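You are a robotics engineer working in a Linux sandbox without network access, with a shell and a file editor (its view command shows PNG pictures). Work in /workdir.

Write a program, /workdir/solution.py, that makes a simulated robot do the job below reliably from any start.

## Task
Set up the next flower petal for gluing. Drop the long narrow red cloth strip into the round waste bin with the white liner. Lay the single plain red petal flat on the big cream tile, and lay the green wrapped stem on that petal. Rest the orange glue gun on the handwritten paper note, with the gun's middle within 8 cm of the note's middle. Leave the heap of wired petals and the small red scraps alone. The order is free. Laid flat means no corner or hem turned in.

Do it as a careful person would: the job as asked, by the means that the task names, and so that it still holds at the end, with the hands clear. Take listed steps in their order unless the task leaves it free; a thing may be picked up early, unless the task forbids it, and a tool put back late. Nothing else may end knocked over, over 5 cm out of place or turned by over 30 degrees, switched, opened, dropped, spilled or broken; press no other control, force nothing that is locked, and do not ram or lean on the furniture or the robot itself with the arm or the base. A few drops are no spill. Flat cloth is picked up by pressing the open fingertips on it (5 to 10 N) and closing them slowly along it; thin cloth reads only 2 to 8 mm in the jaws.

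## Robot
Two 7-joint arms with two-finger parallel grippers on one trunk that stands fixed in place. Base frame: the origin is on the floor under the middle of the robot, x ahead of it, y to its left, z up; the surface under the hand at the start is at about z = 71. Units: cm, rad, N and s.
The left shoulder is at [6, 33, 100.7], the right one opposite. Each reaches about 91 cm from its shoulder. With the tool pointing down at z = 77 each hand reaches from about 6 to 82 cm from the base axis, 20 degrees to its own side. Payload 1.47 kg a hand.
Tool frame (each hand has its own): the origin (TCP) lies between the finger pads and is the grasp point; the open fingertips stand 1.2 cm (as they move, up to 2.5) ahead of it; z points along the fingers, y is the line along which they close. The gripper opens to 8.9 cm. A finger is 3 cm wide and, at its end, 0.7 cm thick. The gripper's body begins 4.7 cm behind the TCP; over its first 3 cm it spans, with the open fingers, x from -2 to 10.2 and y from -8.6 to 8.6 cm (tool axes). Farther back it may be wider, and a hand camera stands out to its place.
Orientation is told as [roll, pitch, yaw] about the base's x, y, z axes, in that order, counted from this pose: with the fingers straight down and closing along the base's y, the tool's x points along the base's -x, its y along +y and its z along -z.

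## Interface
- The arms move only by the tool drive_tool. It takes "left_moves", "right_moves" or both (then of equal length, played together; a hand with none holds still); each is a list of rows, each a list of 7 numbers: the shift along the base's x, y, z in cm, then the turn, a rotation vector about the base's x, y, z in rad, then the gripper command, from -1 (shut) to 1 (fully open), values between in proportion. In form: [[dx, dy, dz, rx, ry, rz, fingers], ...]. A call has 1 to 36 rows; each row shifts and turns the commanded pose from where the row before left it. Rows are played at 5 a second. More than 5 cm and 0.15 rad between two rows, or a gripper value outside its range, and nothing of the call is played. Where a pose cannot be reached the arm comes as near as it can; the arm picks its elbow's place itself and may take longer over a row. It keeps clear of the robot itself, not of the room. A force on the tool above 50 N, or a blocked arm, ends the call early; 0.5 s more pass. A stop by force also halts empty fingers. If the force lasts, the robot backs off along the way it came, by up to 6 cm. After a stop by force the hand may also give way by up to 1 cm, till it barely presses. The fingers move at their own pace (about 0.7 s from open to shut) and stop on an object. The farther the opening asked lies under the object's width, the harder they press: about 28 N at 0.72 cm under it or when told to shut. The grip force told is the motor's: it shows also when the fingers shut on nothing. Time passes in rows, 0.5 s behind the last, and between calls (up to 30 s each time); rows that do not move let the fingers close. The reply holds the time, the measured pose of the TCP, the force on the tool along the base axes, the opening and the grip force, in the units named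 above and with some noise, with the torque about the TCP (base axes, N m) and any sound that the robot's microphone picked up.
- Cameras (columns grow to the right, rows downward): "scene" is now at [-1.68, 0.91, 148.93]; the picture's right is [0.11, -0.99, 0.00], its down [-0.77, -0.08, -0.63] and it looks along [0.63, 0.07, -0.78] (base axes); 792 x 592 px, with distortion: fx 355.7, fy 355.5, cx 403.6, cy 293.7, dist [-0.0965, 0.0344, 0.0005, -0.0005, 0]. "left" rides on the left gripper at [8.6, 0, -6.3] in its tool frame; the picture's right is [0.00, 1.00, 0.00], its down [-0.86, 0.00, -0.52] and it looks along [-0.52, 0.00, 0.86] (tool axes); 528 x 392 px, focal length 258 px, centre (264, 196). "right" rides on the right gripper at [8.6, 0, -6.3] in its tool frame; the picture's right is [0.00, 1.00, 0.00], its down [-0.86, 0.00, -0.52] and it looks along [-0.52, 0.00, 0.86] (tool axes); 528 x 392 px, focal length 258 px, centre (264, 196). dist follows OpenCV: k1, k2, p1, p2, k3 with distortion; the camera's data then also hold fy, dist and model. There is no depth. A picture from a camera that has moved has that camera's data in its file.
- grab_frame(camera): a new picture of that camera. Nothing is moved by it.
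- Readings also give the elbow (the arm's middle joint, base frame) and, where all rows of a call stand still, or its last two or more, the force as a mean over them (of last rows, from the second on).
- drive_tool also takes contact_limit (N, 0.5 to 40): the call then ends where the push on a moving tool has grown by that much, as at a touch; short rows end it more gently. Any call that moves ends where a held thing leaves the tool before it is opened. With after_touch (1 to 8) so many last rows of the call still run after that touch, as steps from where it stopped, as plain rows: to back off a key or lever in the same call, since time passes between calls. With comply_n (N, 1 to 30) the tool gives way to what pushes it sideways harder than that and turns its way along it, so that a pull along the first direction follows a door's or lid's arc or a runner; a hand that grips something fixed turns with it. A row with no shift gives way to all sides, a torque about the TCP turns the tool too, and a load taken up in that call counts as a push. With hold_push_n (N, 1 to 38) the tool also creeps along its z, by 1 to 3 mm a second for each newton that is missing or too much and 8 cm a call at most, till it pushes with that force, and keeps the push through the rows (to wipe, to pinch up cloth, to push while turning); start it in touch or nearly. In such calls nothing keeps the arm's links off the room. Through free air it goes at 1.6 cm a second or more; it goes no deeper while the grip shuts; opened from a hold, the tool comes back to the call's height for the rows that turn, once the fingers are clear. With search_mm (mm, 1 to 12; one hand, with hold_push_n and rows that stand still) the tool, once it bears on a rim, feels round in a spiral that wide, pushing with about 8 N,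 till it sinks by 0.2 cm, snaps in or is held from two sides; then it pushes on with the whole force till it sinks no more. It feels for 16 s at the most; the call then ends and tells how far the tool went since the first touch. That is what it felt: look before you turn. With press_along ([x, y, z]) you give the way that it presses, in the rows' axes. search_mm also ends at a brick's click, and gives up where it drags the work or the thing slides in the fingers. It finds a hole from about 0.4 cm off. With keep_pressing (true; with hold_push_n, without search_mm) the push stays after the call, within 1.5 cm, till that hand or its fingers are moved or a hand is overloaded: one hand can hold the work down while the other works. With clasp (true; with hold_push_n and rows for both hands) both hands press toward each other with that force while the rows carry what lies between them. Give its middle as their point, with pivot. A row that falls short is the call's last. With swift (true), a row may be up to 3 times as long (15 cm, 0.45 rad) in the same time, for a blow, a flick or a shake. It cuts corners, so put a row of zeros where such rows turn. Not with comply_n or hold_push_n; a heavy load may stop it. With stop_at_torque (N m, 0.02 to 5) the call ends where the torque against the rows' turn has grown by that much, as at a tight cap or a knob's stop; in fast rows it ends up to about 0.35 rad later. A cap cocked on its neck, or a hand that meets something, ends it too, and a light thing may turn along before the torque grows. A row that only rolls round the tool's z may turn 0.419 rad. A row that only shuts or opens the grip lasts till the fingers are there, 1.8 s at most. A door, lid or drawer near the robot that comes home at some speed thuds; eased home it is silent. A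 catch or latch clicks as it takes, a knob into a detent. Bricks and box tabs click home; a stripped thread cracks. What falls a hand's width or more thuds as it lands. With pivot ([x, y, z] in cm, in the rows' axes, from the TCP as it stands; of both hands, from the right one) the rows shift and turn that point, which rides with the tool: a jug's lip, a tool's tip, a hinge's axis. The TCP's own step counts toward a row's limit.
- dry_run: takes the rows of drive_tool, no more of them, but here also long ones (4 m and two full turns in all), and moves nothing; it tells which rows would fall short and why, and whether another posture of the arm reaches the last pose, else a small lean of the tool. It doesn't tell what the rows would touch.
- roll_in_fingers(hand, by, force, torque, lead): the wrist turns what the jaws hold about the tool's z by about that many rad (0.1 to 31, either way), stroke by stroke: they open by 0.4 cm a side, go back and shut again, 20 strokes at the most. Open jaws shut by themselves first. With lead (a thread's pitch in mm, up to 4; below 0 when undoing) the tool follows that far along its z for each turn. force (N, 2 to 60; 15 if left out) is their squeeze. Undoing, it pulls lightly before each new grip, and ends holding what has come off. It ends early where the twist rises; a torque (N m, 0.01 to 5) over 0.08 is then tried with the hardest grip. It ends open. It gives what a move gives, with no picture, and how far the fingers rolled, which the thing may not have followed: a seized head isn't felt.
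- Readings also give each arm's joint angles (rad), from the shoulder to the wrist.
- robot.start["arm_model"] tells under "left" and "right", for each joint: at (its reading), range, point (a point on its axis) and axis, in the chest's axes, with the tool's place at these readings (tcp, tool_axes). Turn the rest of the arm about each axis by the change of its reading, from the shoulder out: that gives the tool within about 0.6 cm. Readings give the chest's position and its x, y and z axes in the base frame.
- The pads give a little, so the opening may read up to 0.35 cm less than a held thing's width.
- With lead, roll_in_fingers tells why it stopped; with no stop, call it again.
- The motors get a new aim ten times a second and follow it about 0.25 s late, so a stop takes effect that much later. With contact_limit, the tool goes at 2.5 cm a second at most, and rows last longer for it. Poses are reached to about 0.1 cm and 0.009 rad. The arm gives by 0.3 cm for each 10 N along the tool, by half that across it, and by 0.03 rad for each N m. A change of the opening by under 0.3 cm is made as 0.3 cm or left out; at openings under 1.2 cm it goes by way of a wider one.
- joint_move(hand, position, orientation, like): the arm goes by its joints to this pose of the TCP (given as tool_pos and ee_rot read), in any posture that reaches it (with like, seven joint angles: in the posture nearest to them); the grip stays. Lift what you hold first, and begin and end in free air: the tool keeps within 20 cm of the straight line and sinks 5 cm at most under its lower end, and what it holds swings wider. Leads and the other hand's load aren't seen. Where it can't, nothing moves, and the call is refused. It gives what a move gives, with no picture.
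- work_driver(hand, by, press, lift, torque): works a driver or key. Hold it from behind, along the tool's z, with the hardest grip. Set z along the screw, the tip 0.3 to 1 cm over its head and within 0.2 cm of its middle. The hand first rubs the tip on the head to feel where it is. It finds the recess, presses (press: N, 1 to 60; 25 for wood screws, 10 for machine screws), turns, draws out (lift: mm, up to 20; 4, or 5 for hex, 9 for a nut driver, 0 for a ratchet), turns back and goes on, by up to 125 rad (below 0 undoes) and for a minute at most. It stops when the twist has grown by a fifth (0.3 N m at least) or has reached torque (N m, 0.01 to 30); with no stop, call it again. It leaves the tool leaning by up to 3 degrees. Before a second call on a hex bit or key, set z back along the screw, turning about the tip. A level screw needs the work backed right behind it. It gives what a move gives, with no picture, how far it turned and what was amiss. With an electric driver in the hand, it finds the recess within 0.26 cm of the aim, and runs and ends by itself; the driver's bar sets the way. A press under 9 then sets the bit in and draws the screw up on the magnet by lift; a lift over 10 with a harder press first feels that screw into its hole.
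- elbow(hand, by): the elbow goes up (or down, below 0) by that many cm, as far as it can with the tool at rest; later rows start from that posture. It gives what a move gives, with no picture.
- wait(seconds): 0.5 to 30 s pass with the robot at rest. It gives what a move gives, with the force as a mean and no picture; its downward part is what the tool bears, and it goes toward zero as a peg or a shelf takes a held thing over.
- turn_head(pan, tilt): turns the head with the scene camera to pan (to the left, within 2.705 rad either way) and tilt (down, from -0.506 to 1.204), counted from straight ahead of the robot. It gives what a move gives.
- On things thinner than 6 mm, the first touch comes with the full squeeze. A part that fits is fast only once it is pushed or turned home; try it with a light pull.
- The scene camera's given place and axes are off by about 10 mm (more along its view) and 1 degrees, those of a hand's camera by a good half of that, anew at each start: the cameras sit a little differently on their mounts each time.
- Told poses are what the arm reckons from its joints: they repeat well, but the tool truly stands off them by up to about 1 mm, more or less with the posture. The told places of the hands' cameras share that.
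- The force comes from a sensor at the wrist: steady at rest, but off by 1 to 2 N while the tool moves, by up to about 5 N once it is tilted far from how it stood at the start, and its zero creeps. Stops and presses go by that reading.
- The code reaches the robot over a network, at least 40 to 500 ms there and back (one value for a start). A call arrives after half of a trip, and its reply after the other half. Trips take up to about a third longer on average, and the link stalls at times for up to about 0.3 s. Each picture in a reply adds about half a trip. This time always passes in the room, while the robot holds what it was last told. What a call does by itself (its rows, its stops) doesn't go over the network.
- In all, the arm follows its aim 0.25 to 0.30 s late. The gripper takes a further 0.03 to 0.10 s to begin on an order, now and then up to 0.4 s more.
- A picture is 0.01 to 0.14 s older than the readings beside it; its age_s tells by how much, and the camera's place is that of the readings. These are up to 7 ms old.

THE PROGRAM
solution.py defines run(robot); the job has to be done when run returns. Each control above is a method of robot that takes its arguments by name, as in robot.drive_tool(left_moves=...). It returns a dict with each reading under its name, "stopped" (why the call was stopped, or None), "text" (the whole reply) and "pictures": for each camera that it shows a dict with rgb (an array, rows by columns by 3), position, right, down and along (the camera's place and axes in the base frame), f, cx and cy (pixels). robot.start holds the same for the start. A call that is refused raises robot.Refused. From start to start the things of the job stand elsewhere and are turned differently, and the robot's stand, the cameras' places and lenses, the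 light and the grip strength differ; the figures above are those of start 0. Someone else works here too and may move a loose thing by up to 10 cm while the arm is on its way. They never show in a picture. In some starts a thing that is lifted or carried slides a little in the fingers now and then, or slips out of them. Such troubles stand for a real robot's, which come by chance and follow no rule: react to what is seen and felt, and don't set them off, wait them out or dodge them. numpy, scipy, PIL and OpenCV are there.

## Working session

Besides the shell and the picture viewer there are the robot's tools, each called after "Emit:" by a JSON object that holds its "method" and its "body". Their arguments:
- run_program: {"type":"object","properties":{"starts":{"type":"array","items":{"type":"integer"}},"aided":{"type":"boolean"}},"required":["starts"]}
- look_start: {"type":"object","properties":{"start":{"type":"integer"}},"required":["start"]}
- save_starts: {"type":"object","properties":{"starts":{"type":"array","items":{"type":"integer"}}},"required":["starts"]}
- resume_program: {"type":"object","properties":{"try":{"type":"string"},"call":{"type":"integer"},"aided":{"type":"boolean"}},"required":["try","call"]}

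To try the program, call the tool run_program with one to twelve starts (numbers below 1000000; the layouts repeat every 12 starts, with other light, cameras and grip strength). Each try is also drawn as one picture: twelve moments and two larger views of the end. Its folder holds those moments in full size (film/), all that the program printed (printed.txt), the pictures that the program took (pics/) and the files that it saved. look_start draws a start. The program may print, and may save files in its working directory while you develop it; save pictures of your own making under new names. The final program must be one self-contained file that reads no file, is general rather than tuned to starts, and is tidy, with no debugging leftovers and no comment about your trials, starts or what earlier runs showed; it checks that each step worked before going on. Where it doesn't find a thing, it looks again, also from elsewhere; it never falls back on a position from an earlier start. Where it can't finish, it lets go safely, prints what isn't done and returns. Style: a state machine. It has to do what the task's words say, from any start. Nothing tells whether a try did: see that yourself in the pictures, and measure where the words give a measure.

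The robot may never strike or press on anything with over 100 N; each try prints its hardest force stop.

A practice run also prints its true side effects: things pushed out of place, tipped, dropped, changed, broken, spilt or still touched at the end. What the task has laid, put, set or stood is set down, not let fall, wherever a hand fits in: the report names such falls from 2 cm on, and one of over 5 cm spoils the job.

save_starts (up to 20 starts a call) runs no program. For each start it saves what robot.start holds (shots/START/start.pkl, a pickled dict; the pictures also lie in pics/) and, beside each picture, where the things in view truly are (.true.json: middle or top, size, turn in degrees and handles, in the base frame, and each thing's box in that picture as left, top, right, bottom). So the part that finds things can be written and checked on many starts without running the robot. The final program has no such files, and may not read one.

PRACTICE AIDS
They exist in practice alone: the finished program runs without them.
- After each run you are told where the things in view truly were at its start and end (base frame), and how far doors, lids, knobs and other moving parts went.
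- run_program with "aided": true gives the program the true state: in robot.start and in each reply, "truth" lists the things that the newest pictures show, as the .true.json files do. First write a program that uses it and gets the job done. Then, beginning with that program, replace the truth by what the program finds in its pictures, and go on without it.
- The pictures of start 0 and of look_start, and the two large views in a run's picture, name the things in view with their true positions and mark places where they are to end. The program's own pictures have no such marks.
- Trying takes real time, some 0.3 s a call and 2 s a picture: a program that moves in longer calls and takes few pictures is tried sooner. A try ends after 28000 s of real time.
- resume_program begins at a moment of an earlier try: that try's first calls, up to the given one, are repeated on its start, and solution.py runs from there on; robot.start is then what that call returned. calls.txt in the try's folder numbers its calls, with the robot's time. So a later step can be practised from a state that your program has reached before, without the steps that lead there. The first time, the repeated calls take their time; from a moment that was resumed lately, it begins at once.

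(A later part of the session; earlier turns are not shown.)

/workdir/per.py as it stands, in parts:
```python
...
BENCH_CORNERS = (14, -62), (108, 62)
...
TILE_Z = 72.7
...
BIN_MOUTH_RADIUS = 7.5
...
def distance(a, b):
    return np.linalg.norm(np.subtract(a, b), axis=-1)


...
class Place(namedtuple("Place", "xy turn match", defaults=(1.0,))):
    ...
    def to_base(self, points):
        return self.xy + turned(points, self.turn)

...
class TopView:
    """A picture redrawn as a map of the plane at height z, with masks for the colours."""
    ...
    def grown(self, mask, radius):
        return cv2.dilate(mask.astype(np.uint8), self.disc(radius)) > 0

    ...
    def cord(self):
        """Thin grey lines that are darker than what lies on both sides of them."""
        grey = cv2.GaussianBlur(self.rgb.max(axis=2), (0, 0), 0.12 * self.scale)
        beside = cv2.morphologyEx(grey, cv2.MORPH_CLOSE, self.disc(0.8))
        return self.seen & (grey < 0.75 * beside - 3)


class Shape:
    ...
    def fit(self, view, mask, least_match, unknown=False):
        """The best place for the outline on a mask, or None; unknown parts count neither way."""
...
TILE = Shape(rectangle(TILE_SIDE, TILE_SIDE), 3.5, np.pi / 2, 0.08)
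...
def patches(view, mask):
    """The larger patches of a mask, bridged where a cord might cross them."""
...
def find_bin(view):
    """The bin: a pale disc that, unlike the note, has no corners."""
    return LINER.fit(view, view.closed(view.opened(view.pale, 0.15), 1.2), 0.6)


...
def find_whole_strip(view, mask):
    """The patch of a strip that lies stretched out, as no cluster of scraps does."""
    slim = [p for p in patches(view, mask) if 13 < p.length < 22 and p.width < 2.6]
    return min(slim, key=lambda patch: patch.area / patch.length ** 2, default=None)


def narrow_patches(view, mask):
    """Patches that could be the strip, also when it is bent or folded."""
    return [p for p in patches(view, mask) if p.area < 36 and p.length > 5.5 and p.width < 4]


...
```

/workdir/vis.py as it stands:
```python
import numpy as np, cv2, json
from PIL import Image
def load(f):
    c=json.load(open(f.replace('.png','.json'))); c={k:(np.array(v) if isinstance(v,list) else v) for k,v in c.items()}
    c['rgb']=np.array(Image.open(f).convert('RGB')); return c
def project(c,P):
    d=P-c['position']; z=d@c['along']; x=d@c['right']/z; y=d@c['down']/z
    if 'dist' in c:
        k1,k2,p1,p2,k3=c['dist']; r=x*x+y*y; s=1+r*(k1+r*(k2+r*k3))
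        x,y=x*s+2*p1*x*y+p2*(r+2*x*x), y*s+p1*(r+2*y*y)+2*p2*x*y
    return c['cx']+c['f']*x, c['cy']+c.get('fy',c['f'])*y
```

```bash
cd /workdir && cat src/d_job.py
```

```text
# ---------------------------------------------------------------- planning

FINDERS = {"bin": find_bin, "note": find_note, "gun": find_gun,
           "tile": find_tile, "petal": find_petal, "stem": find_stem}
NEEDS = {"strip": ("strip", "bin"), "petal": ("petal", "tile"),
         "stem": ("stem", "petal", "tile"), "gun": ("gun", "note")}


def tile_margin(tile, points):
    """How far points lie inside the tile's edge."""
    return TILE_SIDE / 2 - np.abs(tile.to_own(points)).max(axis=-1)


def plan_gun(gun, note, room):
    """A place on the note that leaves the cord untwisted and the glue stick free.

    The stiff cord comes from behind the bench and turns the gun back if it is set down in
    another way than by a swing about the plug. room tells the clearance at points.
    """
    plug = np.array([BENCH_CORNERS[1][0], 0.0])
    parts = np.vstack([GUN_OUTLINE, GUN_STICK])
    options = []
    for offset in np.vstack([(0, 0), circle(2.0, 8), circle(3.5, 16), circle(5.0, 16)]):
        xy = note.xy + offset
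        slack_turn = gun.turn + wrapped(bearing(xy - plug) - bearing(gun.xy - plug))
        for twist in np.radians(np.arange(-60, 61, 5)):
            place = Place(xy, slack_turn + twist)
            nearest_x = np.array([Place(xy, slack_turn + share * twist).to_base(parts)[:, 0].min()
                                  for share in (0.0, 0.5, 1.0)])
            cost = (8 * abs(twist) + 0.12 * offset @ offset + 0.3 * distance(xy, gun.xy)
                    + np.maximum(0, PLATFORM_X + 3.5 - nearest_x).sum()
                    + 2 * max(0, 2 - room(place.to_base(parts)).min()))
            options.append((cost, place))
    return min(options, key=lambda option: option[0])[1]


def plan_petal(arm, tile, room):
    """The place in reach that leaves the petal the most room on the tile."""
    axis = np.arange(-10, 10.1, 0.5)
    spots = tile.to_base(list(itertools.product(axis, axis)))
    clearance = np.minimum(tile_margin(tile, spots), room(spots))
    beyond = np.maximum(arm.range_to(spots) - (UPRIGHT_REACH - 0.5), 0)
    xy = spots[(np.minimum(clearance, 14) - 5 * beyond - 0.02 * arm.range_to(spots)).argmax()]
    outward = bearing(xy - arm.shoulder)
    for swing in (0.0, 0.8, 1.2, 1.6):
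        place = Place(xy, outward + swing)
        if arm.range_to(place.to_base(PETAL_GRIP)) <= UPRIGHT_REACH:
            break
    return place


def plan_stem_grip(crossings):
    """Where along the stem to take it, and how far to draw it out from under the cord."""
    if len(crossings) == 0:
        return 0.0, 0.0
    way = -1 if crossings.min() + crossings.max() > 0 else 1
    last = (way * crossings).max()
    return way * np.clip(last + 2.5, 0.0, 4.0), way * (last + STEM_LENGTH / 2 + 3.0)


# ---------------------------------------------------------------- the job

class Job:
    """The state machine. Each state is a method that returns the next one."""

    def __init__(self, robot):
        self.robot = robot
        self.left, self.right = Arm(robot, "left"), Arm(robot, "right")
        self.done = set()
        self.attempts = Counter()
        self.setbacks = 0
        self.overview = None        # the head camera's last map of the bench
        self.places = {}            # where that survey found the things
        self.clutter = None         # red cloth that is not the strip, on that map
        self.strip_dropped = False
        self.goal = None            # where the thing in hand is to go
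        self.goal_view = None       # how that place looked beforehand
        self.release = None         # where, and at what yaw, the hand is to let go of it

    def run(self):
        state = self.survey
        while state is not None:
            try:
                state = state()
            except (Setback, self.robot.Refused) as trouble:
                print(f"Setback in {state.__name__}: {trouble}")
                self.setbacks += 1
                state = self.recover if self.setbacks <= MOST_SETBACKS else self.finish

    # ------------------------------------------------------------ looking

    def head_view(self, pan):
        self.robot.turn_head(pan=pan, tilt=0.95)
        picture = self.robot.grab_frame(camera="scene")["pictures"]["scene"]
        return TopView(picture, *BENCH_CORNERS, TABLE_Z + 1.0, 4)

    def other_views(self):
        """The bench as it looks from elsewhere."""
        yield self.head_view(0.4)
        yield self.head_view(-0.4)
        for arm in (self.left, self.right):
            xy = np.array([52.0, 15.0 * arm.sign])
            arm.point_at(xy, TABLE_Z, arm.middle_yaw(xy), 0.2, back=36.0)
            picture = arm.picture()
            arm.park()
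            yield self.overview.renewed(picture)

    def find_strip(self, view):
        """Where to take the strip: it is known by its shape, or as red that is out of place."""
        red = view.red
        if "bin" in self.places:
            red = red & (distance(view.grid, self.places["bin"].xy) > BIN_MOUTH_RADIUS)
        patch = find_whole_strip(view, red)
        if view is self.overview and self.clutter is not None:
            strays = narrow_patches(view, red & ~self.clutter)
            patch = max(strays, key=lambda stray: stray.area, default=patch)
        elif view is self.overview and patch is not None:
            self.clutter = view.grown(view.red & ~patch.mask, 1.0)
        return patch and grip_on_strip(patch, self.right.shoulder)

    def locate(self, view, names):
        for name in names:
            place = self.find_strip(view) if name == "strip" else FINDERS[name](view)
            if place is not None:
                self.places[name] = place

    def surface_z(self, xy):
        tile = self.places.get("tile")
        return TILE_Z if tile and tile_margin(tile, xy) > -4 else TABLE_Z

    def sight(self, arm, name, near, z, yaw, lean=0.0, back=17.5):
        """Find a thing with a hand camera; returns its place and the view."""
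        arm.point_at(near, z, yaw, lean, back)
        view = arm.look(near, z, radius=back + 6)
        place = FINDERS[name](view)
        if place is None or distance(place.xy, near) > 12:
            raise Setback(f"the {name} is not where it was")
        return place, view

    def aim(self, arm, name, near, z):
        """Find a thing from straight above, and look again if it lies off to one side."""
        for _ in range(2):
            yaw, lean = arm.stance(Place(near, bearing(near - arm.shoulder)), UPRIGHT_REACH - 3)
            place, view = self.sight(arm, name, near, z, yaw, lean)
            if distance(place.xy, near) < 3.5:
                break
            near = place.xy
        return place, view

    def aim_twice(self, arm, name, near, z):
        """Find a thing from opposite sides, which also tells where the camera truly sits."""
        yaw = arm.middle_yaw(near) - arm.sign * np.pi / 2
        first, _ = self.sight(arm, name, near, z, yaw)
        second, view = self.sight(arm, name, first.xy, z, yaw + arm.sign * np.pi)
        error = turned((second.xy - first.xy) / 2, -arm.yaw)
        if distance(arm.camera_shift, error) > 1.6:
            raise Setback(f"the {name} moved between two looks")
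        arm.camera_shift = arm.camera_shift - error
        shifted = view.picture["position"] + (*(first.xy - second.xy) / 2, 0)
        view = view.renewed({**view.picture, "position": shifted})
        return second._replace(xy=(first.xy + second.xy) / 2), view

    def confirm(self, arm, name, colour, xy, before):
        """From close by, make sure that a thing still lies as it did in an earlier view."""
        if changed_share(before, before.renewed(arm.picture()), colour, xy) > 0.12:
            raise Setback(f"the {name} has moved")

    def room_around(self, blocked, name, place):
        """The clearance at points, from the overview brought into line with a closer look."""
        clearance = self.overview.depth_in(~blocked)
        shift = self.places[name].xy - place.xy
        return lambda points: self.overview.sample(clearance, points + shift)

    # ------------------------------------------------------------ choosing

    def survey(self):
        self.left.park()
        self.right.park()
        self.overview = self.head_view(0.0)
        self.places = {}
        self.locate(self.overview, FINDERS)
        if "strip" not in self.done:
            self.locate(self.overview, ["strip"])
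            if self.strip_dropped and "strip" not in self.places:
                self.done.add("strip")
        wanted = {name for step in STEPS if step not in self.done for name in NEEDS[step]}
        views = self.other_views()
        while wanted - set(self.places) and (view := next(views, None)):
            self.locate(view, wanted - set(self.places))
        self.reopen_disturbed()
        return self.choose

    def reopen_disturbed(self):
        """Take steps up again whose result no longer holds."""
        gun, note, tile, petal, stem = map(self.places.get,
                                           ("gun", "note", "tile", "petal", "stem"))
        if gun and note and distance(gun.xy, note.xy) > 7.5:
            self.done.discard("gun")
        if petal and tile and tile_margin(tile, petal.to_base(PETAL.outline)).min() < -1.5:
            self.done -= {"petal", "stem"}
        if stem and petal and distance(stem.xy, petal.xy) > 6.0:
            self.done.discard("stem")

    def choose(self):
        first_states = {"strip": self.take_strip, "petal": self.take_petal,
                        "stem": self.take_stem, "gun": self.take_gun}
        for step, state in first_states.items():
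            if step in self.done or self.attempts[step] >= ATTEMPTS_PER_STEP:
                continue
            if step == "stem" and "petal" not in self.done:
                continue
            if all(name in self.places for name in NEEDS[step]):
                self.attempts[step] += 1
                return state
        return self.finish

    def recover(self):
        self.left.put_back()
        self.right.put_back()
        return self.survey

    def finish(self):
        for arm in (self.left, self.right):
            try:
                arm.put_back()
            except (Setback, self.robot.Refused) as trouble:
                print(f"The {arm.side} hand could not get clear: {trouble}")
        for step, words in STEPS.items():
            print(f"{'Done' if step in self.done else 'NOT DONE'}: {words}")

    # ------------------------------------------------------------ the strip

    def take_strip(self):
        self.strip_dropped = False
        grip = self.places["strip"]
        if self.right.range_to(grip.xy) > LEANING_REACH + 2:
            return self.fetch_strip_nearer
        self.goal, _ = self.aim_twice(self.right, "bin", self.places["bin"].xy, TILE_Z)
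        if not self.pinch_strip(self.right):
            return self.fetch_strip_nearer
        return self.drop_strip

    def pinch_strip(self, arm):
        """Pinch the strip and lift it; tells whether it was in this arm's reach."""
        near = self.places["strip"]
        z = self.surface_z(near.xy)
        arm.opening = 3.5
        arm.point_at(near.xy, z, *arm.stance(near))
        view = arm.look(near.xy, z)
        grips = [grip_on_strip(patch, arm.shoulder) for patch in narrow_patches(view, view.red)]
        grip = min(grips, key=lambda place: distance(place.xy, near.xy), default=None)
        if grip is None or distance(grip.xy, near.xy) > 7:
            raise Setback("the strip is not where it was")
        if arm.range_to(grip.xy) > LEANING_REACH:
            return False
        yaw, lean = arm.stance(grip)
        arm.point_at(grip.xy, z, yaw, lean, back=7.0)
        self.confirm(arm, "strip", "red", grip.xy, view)
        arm.pinch(grip.xy, z, yaw, lean)
        arm.check_load("strip")
        arm.move(arm.position + (*4 * np.sin(lean) * heading(yaw), 13), pace=1.5)
        arm.check_load("strip")
        return True

    def fetch_strip_nearer(self):
        """The left hand lays the strip on the tile's corner that the right hand reaches best."""
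        arm = self.left
        self.right.park()
        if "tile" not in self.places or not self.pinch_strip(arm):
            raise Setback("neither hand reaches the strip")
        spot = Place(self.places["tile"].xy - (12.0, 10.0), 0.0)
        arm.move([*spot.xy + (6.0, 0.0), CLEAR_Z], lean=0.4, pace=2.0)
        arm.move([*spot.xy, TILE_Z + 4.5], *arm.stance(spot), pace=1.0)
        arm.set_down(TILE_Z + 1.0)
        arm.rise_to(CLEAR_Z)
        return self.survey

    def drop_strip(self):
        arm, middle = self.right, self.goal.xy
        if arm.position[1] > middle[1] + 25:    # go round the scraps, not over them
            arm.move([middle[0] - 12, middle[1] + 22, CLEAR_Z], lean=0.0, pace=2.0)
        yaw = arm.middle_yaw(middle)
        over = middle + 1.5 * heading(yaw)      # the long end hangs out under the camera
        arm.move([*over, CLEAR_Z], yaw, 0.0, pace=2.0)
        arm.check_load("strip")
        arm.move([*over, TILE_Z + 4.0], pace=1.5)
        arm.check_load("strip")
        arm.work_fingers([5.0] * 6)
        arm.taken_at = None
        self.strip_dropped = True
        arm.rise_to(CLEAR_Z)
        return self.survey

    # ------------------------------------------------------------ the glue gun

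    def take_gun(self):
        arm, middle_z = self.right, TABLE_Z + GUN_THICKNESS / 2
        arm.opening = HANDLE_WIDTH + 2.6
        note, _ = self.aim(arm, "note", self.places["note"].xy, TABLE_Z)
        gun, view = self.aim_twice(arm, "gun", self.places["gun"].xy, middle_z)
        overview = self.overview
        behind = overview.grid[..., 0] > self.places["note"].xy[0]
        blocked = behind & overview.coloured & ~overview.grown(overview.orange, 2) | overview.green
        if "bin" in self.places:
            blocked |= distance(overview.grid, self.places["bin"].xy) < BIN_RADIUS
        goal = plan_gun(gun, note, self.room_around(overview.opened(blocked, 0.5), "note", note))
        grip, swing = gun.to_base(GUN_GRIP), wrapped(goal.turn - gun.turn)
        halfway = (grip + goal.to_base(GUN_GRIP)) / 2
        yaw = arm.yaw_across(halfway, gun.turn + np.pi / 2 + swing / 2) - swing / 2
        self.release = Place(goal.to_base(GUN_GRIP), yaw + swing)
        arm.point_at(grip, middle_z, yaw, back=15.0)
        arm.point_at(grip, middle_z, yaw, back=6.5)
        self.confirm(arm, "gun", "orange", grip, view)
        arm.grasp(grip, TABLE_Z + 0.65, HANDLE_WIDTH)
        arm.check_load("gun", HANDLE_WIDTH - 0.6, HANDLE_WIDTH + 0.6)
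        return self.rest_gun

    def rest_gun(self):
        """Carry the gun low, so that its cord does not sweep the bench."""
        arm = self.right
        z = arm.position[2]
        arm.rise_to(z + 3.3, pace=0.8)
        arm.check_load("gun")
        arm.move([*self.release.xy, z + 3.3], self.release.turn, 0.0, pace=1.5, contact_limit=12)
        arm.check_load("gun")
        arm.set_down(z - 0.6)
        arm.rise_to(CLEAR_Z)
        return self.check_gun

    def check_gun(self):
        arm = self.right
        self.robot.wait(seconds=2.0)            # the cord may still pull it round
        note, view = self.aim(arm, "note", self.places["note"].xy, TABLE_Z)
        gun = find_gun(TopView(view.picture, view.low, view.high, TABLE_Z + GUN_THICKNESS / 2, 8))
        if gun is None or distance(gun.xy, note.xy) > 6.5:
            raise Setback("the gun is not near the note's middle")
        if gun.to_base(GUN_STICK)[:, 0].min() < PLATFORM_X + 0.8:
            raise Setback("the glue stick is too near the robot")
        self.done.add("gun")
        return self.survey

    # ------------------------------------------------------------ the petal

    def take_petal(self):
        arm, near = self.left, self.places["petal"].xy
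        z = self.surface_z(near)
        arm.opening = FULL_OPENING
        front = self.places["tile"].xy - (11.0, 0.0)
        tile, _ = self.sight(arm, "tile", front, TILE_Z, arm.middle_yaw(front), 0.3, back=27.0)
        overview = self.overview
        self.goal = plan_petal(arm, tile, self.room_around(overview.cord(), "tile", tile))
        arm.opening = 3.0
        look = self.aim_twice if arm.range_to(near) < UPRIGHT_REACH - 5 else self.aim
        petal, view = look(arm, "petal", near, z)
        grip = Place(petal.to_base(PETAL_GRIP), petal.turn)
        if arm.range_to(grip.xy) > UPRIGHT_REACH + 1:
            grip = petal
        yaw, lean = arm.stance(grip, UPRIGHT_REACH + 1)
        arm.point_at(grip.xy, z, yaw, lean, back=15.0)
        arm.point_at(grip.xy, z, yaw, lean, back=6.5)
        self.confirm(arm, "petal", "red", grip.xy, view)
        arm.pinch(grip.xy, z, yaw, lean)
        arm.check_load("petal")
        spot = self.goal.to_base(petal.to_own(grip.xy))
        yaw += self.goal.turn - petal.turn
        self.release = Place(spot, arm.middle_yaw(spot) + wrapped(yaw - arm.middle_yaw(spot)))
        return self.lay_petal

    def lay_petal(self):
        """Bring the petal down on a slant, so that it is drawn out as it meets the tile."""
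        arm, spot, yaw = self.left, self.release.xy, self.release.turn
        high = TILE_Z + 11.0
        arm.move([*arm.position[:2], high], pace=1.5)
        arm.check_load("petal")
        arm.move([*spot + 4.0 * heading(arm.middle_yaw(spot)), high], yaw, 0.0, pace=2.5)
        arm.check_load("petal")
        arm.move([*spot, TILE_Z + 3.6], pace=1.0)
        arm.check_load("petal")
        arm.set_down(TILE_Z + 1.5)
        return self.smooth_petal

    def smooth_petal(self):
        """Spread the fingertips over what is left of the fold."""
        arm = self.left
        arm.opening = 1.3
        arm.move([*self.goal.xy, TILE_Z + 5.0], pace=1.5)
        if arm.feel_down_to(TILE_Z + 1.5):
            arm.work_fingers([1.3] * 5, push=6)
            arm.work_fingers(np.arange(1.7, 6.5, 0.4), push=6)
        arm.rise_to(CLEAR_Z - 3, pace=1.5)
        return self.check_petal

    def inspect_petal(self, near):
        """Look at the petal on the tile; if it does not lie well, its step is open again."""
        self.left.opening = FULL_OPENING
        petal, view = self.aim(self.left, "petal", near, TILE_Z)
        fault = petal_fault(view, petal)
        if fault:
            self.done -= {"petal", "stem"}
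            raise Setback(fault)
        return petal, view

    def check_petal(self):
        self.inspect_petal(self.goal.xy)
        self.done.add("petal")
        return self.survey

    # ------------------------------------------------------------ the stem

    def take_stem(self):
        arm, near = self.left, self.places["stem"].xy
        petal, self.goal_view = self.inspect_petal(self.places["petal"].xy)
        z = self.surface_z(near)
        arm.opening = STEM_WIDTH + 2.6
        stem, view = self.aim(arm, "stem", near, z + STEM_WIDTH / 2)
        along, draw = plan_stem_grip(cord_crossings(view, stem))
        grip = stem.to_base((along, 0))
        yaw = arm.yaw_across(grip, stem.turn)
        arm.point_at(grip, z, yaw, back=15.0)
        arm.point_at(grip, z, yaw, back=7.5)
        self.confirm(arm, "stem", "green", grip, view)
        arm.grasp(grip, z + 0.4, STEM_WIDTH)
        arm.check_load("stem", STEM_WIDTH - 0.7, STEM_WIDTH + 0.5)
        if draw:
            arm.rise_to(PLATFORM_Z + 3.6, pace=0.8)
            free = stem.to_base((along + draw, 0))
            arm.move([*free, arm.position[2]], pace=1.0, contact_limit=12)
        yaw_there = arm.yaw_across(petal.xy, petal.turn)
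        spot = petal.xy + turned(grip - stem.xy, yaw_there - yaw)
        beyond = max(arm.range_to(spot) - UPRIGHT_REACH, 0)
        self.goal = petal
        self.release = Place(spot + beyond * heading(arm.middle_yaw(spot)), yaw_there)
        return self.lay_stem

    def lay_stem(self):
        arm = self.left
        resting = TILE_Z + 0.4 + fingertip_lead(STEM_WIDTH)
        arm.rise_to(resting + 2.3, pace=0.8)
        arm.check_load("stem")
        arm.move([*self.release.xy, resting + 2.3], self.release.turn, pace=1.5, contact_limit=12)
        arm.check_load("stem")
        self.confirm(arm, "petal", "red", self.goal.xy, self.goal_view)
        arm.set_down(resting - 0.6)
        arm.rise_to(CLEAR_Z - 3)
        return self.check_stem

    def check_stem(self):
        petal, view = self.inspect_petal(self.goal.xy)
        stem = find_stem(TopView(view.picture, view.low, view.high, TILE_Z + STEM_WIDTH / 2, 8))
        if stem is None or distance(stem.xy, petal.xy) > 4.5:
            raise Setback("the stem does not lie on the petal")
        self.done.add("stem")
        return self.survey


def run(robot):
    Job(robot).run()
```

```bash
cd /workdir; ls runs; ls runs/012_start9 runs/012_start9/pics | head -80; cat runs/012_start9/printed.txt
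```

```text
002_start0
003_start0
003_start1
003_start10
003_start3
004_start1
004_start2
004_start3
004_start7
004_start8
004_start9
005_start14
005_start15
005_start19
005_start21
005_start23
006_start0
006_start6
006_start9
007_start0
007_start6
008_start0
009_start6
009_start7
010_start7
011_start7
012_start2
012_start3
012_start9
runs/012_start9:
calls.txt
film
film.png
log.txt
pics
printed.txt
solution.py

runs/012_start9/pics:
000_left.json
000_left.png
000_right.json
000_right.png
000_scene.json
000_scene.png
005_scene.json
005_scene.png
008_right.json
008_right.png
012_right.json
012_right.png
014_right.json
014_right.png
017_right.json
017_right.png
035_scene.json
035_scene.png
038_right.json
038_right.png
042_right.json
042_right.png
046_right.json
046_right.png
050_scene.json
050_scene.png
053_right.json
053_right.png
057_right.json
057_right.png
059_right.json
059_right.png
063_scene.json
063_scene.png
066_right.json
066_right.png
070_right.json
070_right.png
074_right.json
074_right.png
077_scene.json
077_scene.png
080_right.json
080_right.png
083_right.json
083_right.png
087_right.json
087_right.png
091_scene.json
091_scene.png
093_right.json
093_right.png
097_right.json
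097_right.png
099_right.json
099_right.png
103_scene.json
103_scene.png
105_scene.json
105_scene.png
107_left.json
107_left.png
110_scene.json
110_scene.png
112_scene.json
112_scene.png
114_left.json
114_left.png
117_scene.json
117_scene.png
Setback in take_strip: the strip is not where it was
Setback in take_strip: the strip is not where it was
Setback in take_strip: the strip is not where it was
Setback in take_strip: the strip is not where it was
Setback in take_strip: the strip is not where it was
Setback in take_petal: the tile is not where it was
Setback in take_petal: the tile is not where it was
Setback in take_petal: the tile is not where it was
Setback in take_petal: the tile is not where it was
Setback in take_petal: the tile is not where it was
Setback in take_petal: the tile is not where it was
Setback in check_gun: the note is not where it was
NOT DONE: drop the strip into the bin
NOT DONE: lay the petal flat on the tile
NOT DONE: lay the stem on the petal
Done: rest the glue gun on the note
```

```bash
cd /workdir && cat runs/012_start9/log.txt | cut -c1-200; cat t_per.py t3.py mont2.py
```

```text
[  4   9.0] survey [] bin:0.80 note:0.74 gun:0.74 tile:0.81 petal:0.95 stem:0.81 strip:1.00
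[  6  15.1] sight bin=[60.8, -24.6] 4 m0.81 err[-0.4, -0.4]
[  9  21.7] sight bin=[60.8, -24.1] 3 m0.83 err[-0.4, 0.1]
[  9  21.7] aim_twice bin=[60.8, -24.4] 3 m0.83 err[-0.4, -0.2] shift[-0.21, 0.03]
[ 13  27.3] changed_share 0.000
[ 15  32.4] feel_down_to True right p[64.6, 16.9, 75.6] yaw-2.63 lean0.39 gap3.48 gf0.1 F[0.1, -0.1, 0.5]
[ 17  42.2]    truth cloth strip [69.1, 18.2, 72.9] -> [69.3, 16.8, 73.0] None None 1.0 73.4
[ 17  42.2] pinch None right p[64.9, 16.8, 75.6] yaw-2.64 lean0.40 gap0.16 gf7.6 F[1.0, -2.5, 6.5]
[ 17  42.2] check_load None right p[64.9, 16.8, 75.6] yaw-2.64 lean0.40 gap0.16 gf7.6 F[1.0, -2.5, 6.5]
[ 18  44.8]    truth cloth strip [69.3, 16.8, 73.0] -> [66.6, 16.0, 83.2] None None 0.72 85.8
[ 18  44.8] check_load None right p[63.3, 16.2, 88.0] yaw-2.63 lean0.39 gap0.16 gf27.2 F[-0.3, -0.3, 0.1]
[ 19  47.9]    truth cloth strip [66.6, 16.0, 83.2] -> [50.9, -3.3, 82.5] None None 0.65 87.0
[ 20  51.2]    truth cloth strip [50.9, -3.3, 82.5] -> [61.4, -26.2, 83.0] None None 0.72 87.4
[ 20  51.2] check_load None right p[59.5, -24.6, 88.1] yaw-2.99 lean0.00 gap0.16 gf28.5 F[-0.3, 0.0, 0.0]
[ 21  53.4]    truth cloth strip [61.4, -26.2, 83.0] -> [61.3, -25.9, 71.5] None None 0.72 76.0
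[ 21  53.4] check_load None right p[59.3, -24.5, 76.7] yaw-2.99 lean0.00 gap0.16 gf28.0 F[-0.1, -0.1, 0.0]
[ 22  55.6]    truth cloth strip [61.3, -25.9, 71.5] -> [59.8, -25.3, 53.4] None None 0.94 57.8
[ 26  61.3] survey [] bin:0.80 note:0.74 gun:0.74 tile:0.80 petal:0.95 stem:0.81 strip:1.00
[ 28  68.3] sight bin=[60.8, -24.3] 0 m0.80 err[-0.4, -0.1]
[ 31  75.7] sight bin=[60.8, -24.4] 1 m0.82 err[-0.4, -0.2]
[ 31  75.7] aim_twice bin=[60.8, -24.4] 1 m0.82 err[-0.4, -0.2] shift[-0.16, 0.06]
[ 37  86.8] survey [] bin:0.80 note:0.74 gun:0.74 tile:0.80 petal:0.95 stem:0.81 strip:1.00
[ 39  93.6] sight bin=[60.8, -24.3] 0 m0.79 err[-0.4, -0.1]
[ 42 101.3] sight bin=[60.8, -24.3] 0 m0.83 err[-0.4, -0.1]
[ 42 101.3] aim_twice bin=[60.8, -24.3] 0 m0.83 err[-0.4, -0.1] shift[-0.16, 0.06]
[ 47 109.0] survey [] bin:0.80 note:0.74 gun:0.74 tile:0.80 petal:0.95 stem:0.81 strip:1.00
[ 49 115.9] sight bin=[60.8, -24.3] -0 m0.78 err[-0.4, -0.1]
[ 52 123.2] sight bin=[60.8, -24.3] 0 m0.83 err[-0.4, -0.1]
[ 52 123.2] aim_twice bin=[60.8, -24.3] 0 m0.83 err[-0.4, -0.1] shift[-0.16, 0.06]
[ 58 133.6] survey [] bin:0.80 note:0.74 gun:0.74 tile:0.80 petal:0.95 stem:0.81 strip:1.00
[ 60 141.0] sight bin=[60.8, -24.3] 2 m0.79 err[-0.4, -0.1]
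[ 63 148.3] sight bin=[60.8, -24.3] 0 m0.83 err[-0.4, -0.1]
[ 63 148.3] aim_twice bin=[60.8, -24.3] 0 m0.83 err[-0.4, -0.1] shift[-0.16, 0.06]
[ 69 158.6] survey [] bin:0.80 note:0.74 gun:0.74 tile:0.81 petal:0.95 stem:0.81 strip:1.00
[ 71 165.4] sight bin=[60.8, -24.3] 0 m0.78 err[-0.4, -0.1]
[ 74 172.7] sight bin=[60.8, -24.3] 0 m0.83 err[-0.4, -0.1]
[ 74 172.7] aim_twice bin=[60.8, -24.3] 0 m0.83 err[-0.4, -0.1] shift[-0.16, 0.06]
[ 81 186.5] survey [] bin:0.80 note:0.74 gun:0.74 tile:0.81 petal:0.95 stem:0.81 strip:1.00
[ 88 199.5] survey [] bin:0.80 note:0.74 gun:0.74 tile:0.81 petal:0.95 stem:0.81 strip:1.00
[ 95 213.0] survey [] bin:0.80 note:0.74 gun:0.74 tile:0.81 petal:0.95 stem:0.81 strip:1.00
[102 226.2] survey [] bin:0.80 note:0.74 gun:0.74 tile:0.80 petal:0.95 stem:0.81 strip:1.00
[109 239.3] survey [] bin:0.80 note:0.74 gun:0.74 tile:0.80 petal:0.95 stem:0.81 strip:1.00
[116 253.2] survey [] bin:0.80 note:0.74 gun:0.74 tile:0.81 petal:0.95 stem:0.81 strip:1.00
[123 267.3] survey [] bin:0.80 note:0.74 gun:0.74 tile:0.81 petal:0.95 stem:0.81 strip:1.00
[125 270.2] sight note=[30.5, -25.3] 95 m0.86 err[-0.5, -0.3]
[127 274.5] sight gun=[45.1, 7.4] 14 m0.85 err[0.4, -0.7]
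[130 281.3] sight gun=[44.0, 8.2] 13 m0.83 err[-0.7, 0.1]
[130 281.3] aim_twice gun=[44.5, 7.8] 13 m0.83 err[-0.2, -0.3] shift[-0.83, 0.02]
[130 281.3] plan_gun [35.2, -23.4] off[4.6, 1.9] swing25 tip[19.5, -41.2]
[133 287.8] changed_share 0.024
[135 292.3] feel_down_to False right p[39.5, 10.0, 74.1] yaw-1.34 lean-0.00 gap5.64 gf0.0 F[-0.2, 0.0, 0.0]
[136 294.1] grasp None right p[39.6, 10.1, 74.1] yaw-1.34 lean0.00 gap3.08 gf28.1 F[-0.1, 0.0, 0.3]
[136 294.1] check_load None right p[39.6, 10.1, 74.1] yaw-1.34 lean0.00 gap3.08 gf28.1 F[-0.1, 0.0, 0.3]
[137 295.8]    truth hot glue gun [44.5, 8.1, 72.4] -> [44.4, 8.0, 75.6] 14.0 0 None None
[137 295.8] check_load None right p[39.5, 10.0, 77.4] yaw-1.34 lean0.00 gap3.08 gf27.7 F[-0.5, 0.0, -1.4]
[138 308.0]    truth hot glue gun [44.4, 8.0, 75.6] -> [36.7, -18.1, 75.7] 35.0 0 None None
[138 308.0]    truth handwritten note [31.0, -25.0, 71.0] -> [37.9, -41.9, 71.0] None None 1.0 71.0
[139 311.0]    truth hot glue gun [36.7, -18.1, 75.7] -> [35.0, -23.3, 75.6] 39.0 1 None None
[139 311.0] check_load None right p[29.7, -23.6, 77.4] yaw-0.90 lean0.00 gap3.08 gf28.4 F[-0.3, 0.1, -1.3]
[140 315.7]    truth hot glue gun [35.0, -23.3, 75.6] -> [35.1, -23.3, 72.9] 39.0 1 None None
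[141 317.5] feel_down_to True right p[29.7, -23.5, 74.1] yaw-0.90 lean-0.00 gap3.08 gf28.2 F[-0.1, 0.2, 0.5]
[160 351.2] survey [] bin:0.80 note:0.69 gun:0.86 tile:0.81 petal:0.95 stem:0.81
[162 354.8] sight note=[37.7, -43.0] 70 m0.84 err[0.1, -0.4]
[164 356.0] sight note=[37.7, -43.0] 69 m0.86 err[0.1, -0.4]
[166 360.6] sight gun=[34.9, -23.4] 41 m0.80 err[-0.1, -0.2]
[169 367.3] sight gun=[34.8, -23.6] 40 m0.91 err[-0.2, -0.4]
[169 367.3] aim_twice gun=[34.9, -23.5] 40 m0.91 err[-0.1, -0.3] shift[-0.74, -0.06]
[169 367.3] plan_gun [37.7, -41.0] off[0.0, 2.0] swing12 tip[26.7, -62.0]
[172 370.4] changed_share 0.000
[174 374.8] feel_down_to False right p[29.4, -23.7, 74.2] yaw-4.02 lean-0.00 gap5.56 gf0.0 F[-0.2, -0.3, 0.0]
[175 376.6] grasp None right p[29.4, -23.7, 74.2] yaw-4.02 lean-0.00 gap3.08 gf27.7 F[-0.2, -0.2, 0.4]
[175 376.6] check_load None right p[29.4, -23.7, 74.2] yaw-4.02 lean-0.00 gap3.08 gf27.7 F[-0.2, -0.2, 0.4]
[176 378.3]    truth hot glue gun [34.8, -23.3, 72.3] -> [34.8, -23.3, 75.6] 41.0 0 None None
[176 378.3] check_load None right p[29.4, -23.7, 77.5] yaw-4.02 lean-0.00 gap3.08 gf27.9 F[-0.3, -0.2, -1.3]
[177 386.5]    truth hot glue gun [34.8, -23.3, 75.6] -> [37.6, -40.7, 75.6] 53.0 0 None None
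[177 386.5] check_load None right p[32.5, -42.3, 77.5] yaw-3.80 lean-0.00 gap3.08 gf27.1 F[0.0, -0.1, -1.3]
[178 391.1]    truth hot glue gun [37.6, -40.7, 75.6] -> [37.6, -40.7, 72.8] 53.0 0 None None
[179 392.2] feel_down_to True right p[32.5, -42.2, 74.6] yaw-3.80 lean0.00 gap3.08 gf28.2 F[-0.2, 0.1, 0.3]
[185 401.6] sight note=[37.6, -42.8] 70 m0.84 err[0.0, -0.2]
[187 402.8] sight note=[37.6, -42.9] 68 m0.86 err[0.0, -0.3]
[200 426.2] survey ['gun'] bin:0.80 note:0.63 gun:0.85 tile:0.81 petal:0.95 stem:0.81
import glob,json,time,sys
from per import *
from vis import load
def truth(s):
    T={}
    for c in ['scene','left','right']:
        for t in json.load(open(f'shots/{s%12}/pics/000_{c}.true.json'))['things']: T.setdefault(t['name'],t)
    return T
def err(p,t,per=360):
    if p is None: return '     NONE       '
    e=p.xy-np.array(t.get('centre',t.get('top')))[:2]
    a=(np.degrees(p.turn)-t.get('yaw',0)+per/2)%per-per/2
    return f'{e[0]:4.1f},{e[1]:4.1f},{a:3.0f} {p.match:.2f}'
if __name__=='__main__':
  fs=[(int(d.split('start')[1]),sorted(glob.glob(d+'/pics/*scene.png'))[1]) for d in sorted(glob.glob('runs/00[457]_start*'))]
  fs+=[(s,f'shots/{s}/pics/000_scene.png') for s in (4,5,10,11,12,13,16,17,18)]
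  print('gun | stem | tile | bin | note | petal | strip')
  for s,f in fs:
    t0=time.time(); T=truth(s); v=TopView(load(f),*BENCH_CORNERS,72,4); st=find_whole_strip(v)
    print(f'{s:2d}','|'.join([err(find_gun(v),T['hot glue gun']),err(find_stem(v),T['wrapped flower stem'],180),err(find_tile(v),T['work tile'],90),err(find_bin(v),T['waste bin'],1),err(find_note(v),T['handwritten note'],180),err(find_petal(v),T['plain petal'])]),st and (round(st.area),round(st.length),round(float(st.width),1)),round(time.time()-t0,1))
import sys,glob
from per import *
from vis import load
from PIL import Image
# t3.py z file... : top views + masks of hand pictures (no finger mask)
ims=[]
for f in sys.argv[2:]:
    c=load(f); z=float(sys.argv[1]); m=(c['position']+c['along']*(c['position'][2]-z)/-c['along'][2]*0.8)[:2]
    v=TopView(c,m-20,m+20,z,8); a=np.clip(v.rgb,0,255).astype('u1')*v.seen[...,None]; m=np.zeros_like(a)
    m[v.coloured]=(60,60,160); m[v.pale]=(255,255,255); m[v.red]=(255,0,0); m[v.orange]=(255,160,0); m[v.green]=(0,200,0); m[v.cord()]=(255,0,255)
    o=lambda x: np.ascontiguousarray(x.transpose(1,0,2)[::-1,::-1][:320,:320])
    ims.append(np.vstack([o(a),o(m)]))
Image.fromarray(np.hstack(ims)).save('tmp/m.png')
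import sys,glob,os
from PIL import Image, ImageDraw
# usage: mont2.py cols width path-glob[:x0,y0,x1,y1] ...
cols=int(sys.argv[1]); W=int(sys.argv[2]); H=W*392//528
items=[]
for it in sys.argv[3:]:
    n,_,box=it.partition(':')
    items+=[(f,box) for f in sorted(glob.glob(n)) if f.endswith(('png','jpg'))]
im=Image.new('RGB',(cols*W,((len(items)+cols-1)//cols)*H))
for i,(f,box) in enumerate(items):
    a=Image.open(f).convert('RGB')
    if box: a=a.crop(tuple(map(int,box.split(','))))
    a=a.resize((W,H),Image.LANCZOS); ImageDraw.Draw(a).text((3,3),f.replace('runs/','').replace('pics/',''),fill=(255,255,0))
    im.paste(a,((i%cols)*W,(i//cols)*H))
im.save('/workdir/tmp/m.png')
```

```bash
cd /workdir && cat > t7.py <<'EOF'
from per import *
from vis import load
from PIL import Image
R='runs/012_start9/pics/'
v0=TopView(load(R+'005_scene.png'),*BENCH_CORNERS,72,4)
v1=TopView(load(R+'035_scene.png'),*BENCH_CORNERS,72,4)
b=find_bin(v0)
red0=v0.red&(distance(v0.grid,b.xy)>BIN_MOUTH_RADIUS)
p=find_whole_strip(v0,red0); print('first',p.area,p.length,p.width,p.points.mean(0))
clutter=v0.grown(v0.red&~p.mask,1.0)
red1=v1.red&(distance(v1.grid,b.xy)>BIN_MOUTH_RADIUS)
q=find_whole_strip(v1,red1); print('whole',q and (q.area,q.length,q.width,q.points.mean(0)))
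for s in narrow_patches(v1,red1&~clutter): print(s.area,s.length,s.width,s.points.mean(0))
for s in patches(v0,red0): print('all0',round(s.area),round(s.length),round(s.width,1),s.points.mean(0))
o=lambda x: np.ascontiguousarray(x.transpose(1,0,2)[::-1,::-1])
ims=[]
for v in (v0,v1):
    a=np.clip(v.rgb,0,255).astype('u1'); m=np.zeros_like(a); m[v.coloured]=(60,60,160); m[v.pale]=(255,255,255); m[v.red]=(255,0,0); m[v.orange]=(255,160,0); m[v.green]=(0,200,0); m[v.cord()]=(255,0,255)
    ims.append(np.vstack([o(a),o(m)]))
Image.fromarray(np.hstack(ims)).save('tmp/m.png')
EOF
python3 t7.py
```

```text
first 20.1875 16.13944435119629 1.5 [66.73916409 19.55417957]
whole (np.float64(35.0), 13.672652244567871, np.float32(2.59845), array([64.99866071, -1.88214286]))
all0 35 14 2.6 [64.97311828 -1.89157706]
all0 20 16 1.5 [66.73916409 19.55417957]
all0 212 16 15.0 [28.54644648 35.0630345 ]
all0 289 31 12.3 [71.55744267 54.63706188]
```

View /workdir/tmp/m.png

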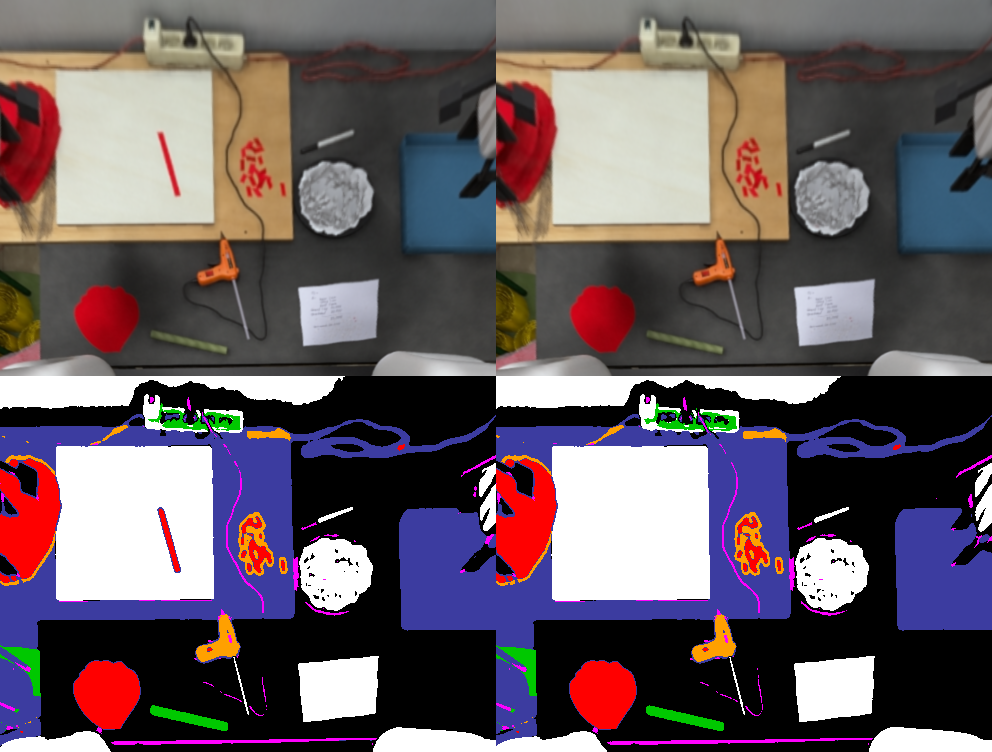

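```bash
cd /workdir && cat > t8.py <<'EOF'
from per import *
from vis import load
from PIL import Image
import glob
ims=[]
for f in ['runs/012_start9/pics/107_left.png']+[g for d in ('012_start2','012_start3','010_start7') for g in sorted(glob.glob(f'runs/{d}/pics/*left.png'))[1:2]]:
    c=load(f); z=TILE_Z
    near=(c['position']+c['along']*(c['position'][2]-z)/-c['along'][2])[:2]+(4,0)
    v=TopView(c,near-33,near+33,z,8)
    p=TILE.fit(v,v.pale,0.0,unknown=v.red|v.green); print(f,near,p)
    a=np.clip(v.rgb,0,255).astype('u1')*v.seen[...,None]; m=np.zeros_like(a); m[v.coloured]=(60,60,160); m[v.pale]=(255,255,255); m[v.red]=(255,0,0); m[v.orange]=(255,160,0); m[v.green]=(0,200,0)
    cv2.polylines(m,[((p.to_base(TILE.outline)-v.low)*8).astype(np.int32)],True,(0,255,0),2)
    o=lambda x: cv2.resize(np.ascontiguousarray(x.transpose(1,0,2)[::-1,::-1]),(300,300),interpolation=cv2.INTER_AREA)
    ims.append(np.vstack([o(a),o(m)]))
Image.fromarray(np.hstack(ims)).save('tmp/m.png')
EOF
python3 t8.py
```

```text
runs/012_start9/pics/107_left.png [53.47928873 29.00647974] Place(xy=array([74.35358134, 27.50732853]), turn=np.float64(1.9952755514474063e-05), match=np.float64(0.9257413382690203))
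runs/012_start2/pics/038_left.png [61.16359777 29.67847826] Place(xy=array([78.78294862, 25.80048981]), turn=np.float64(-0.009642237769906803), match=np.float64(0.938876002925347))
runs/012_start3/pics/038_left.png [57.77325263 19.54161447] Place(xy=array([74.02350706, 17.66667843]), turn=np.float64(-1.373197819631855e-05), match=np.float64(0.9474034697175884))
runs/010_start7/pics/038_left.png [64.54880717 17.36490729] Place(xy=array([79.09716896, 16.62904656]), turn=np.float64(0.0044647122415675256), match=np.float64(0.9854104170185294))
```

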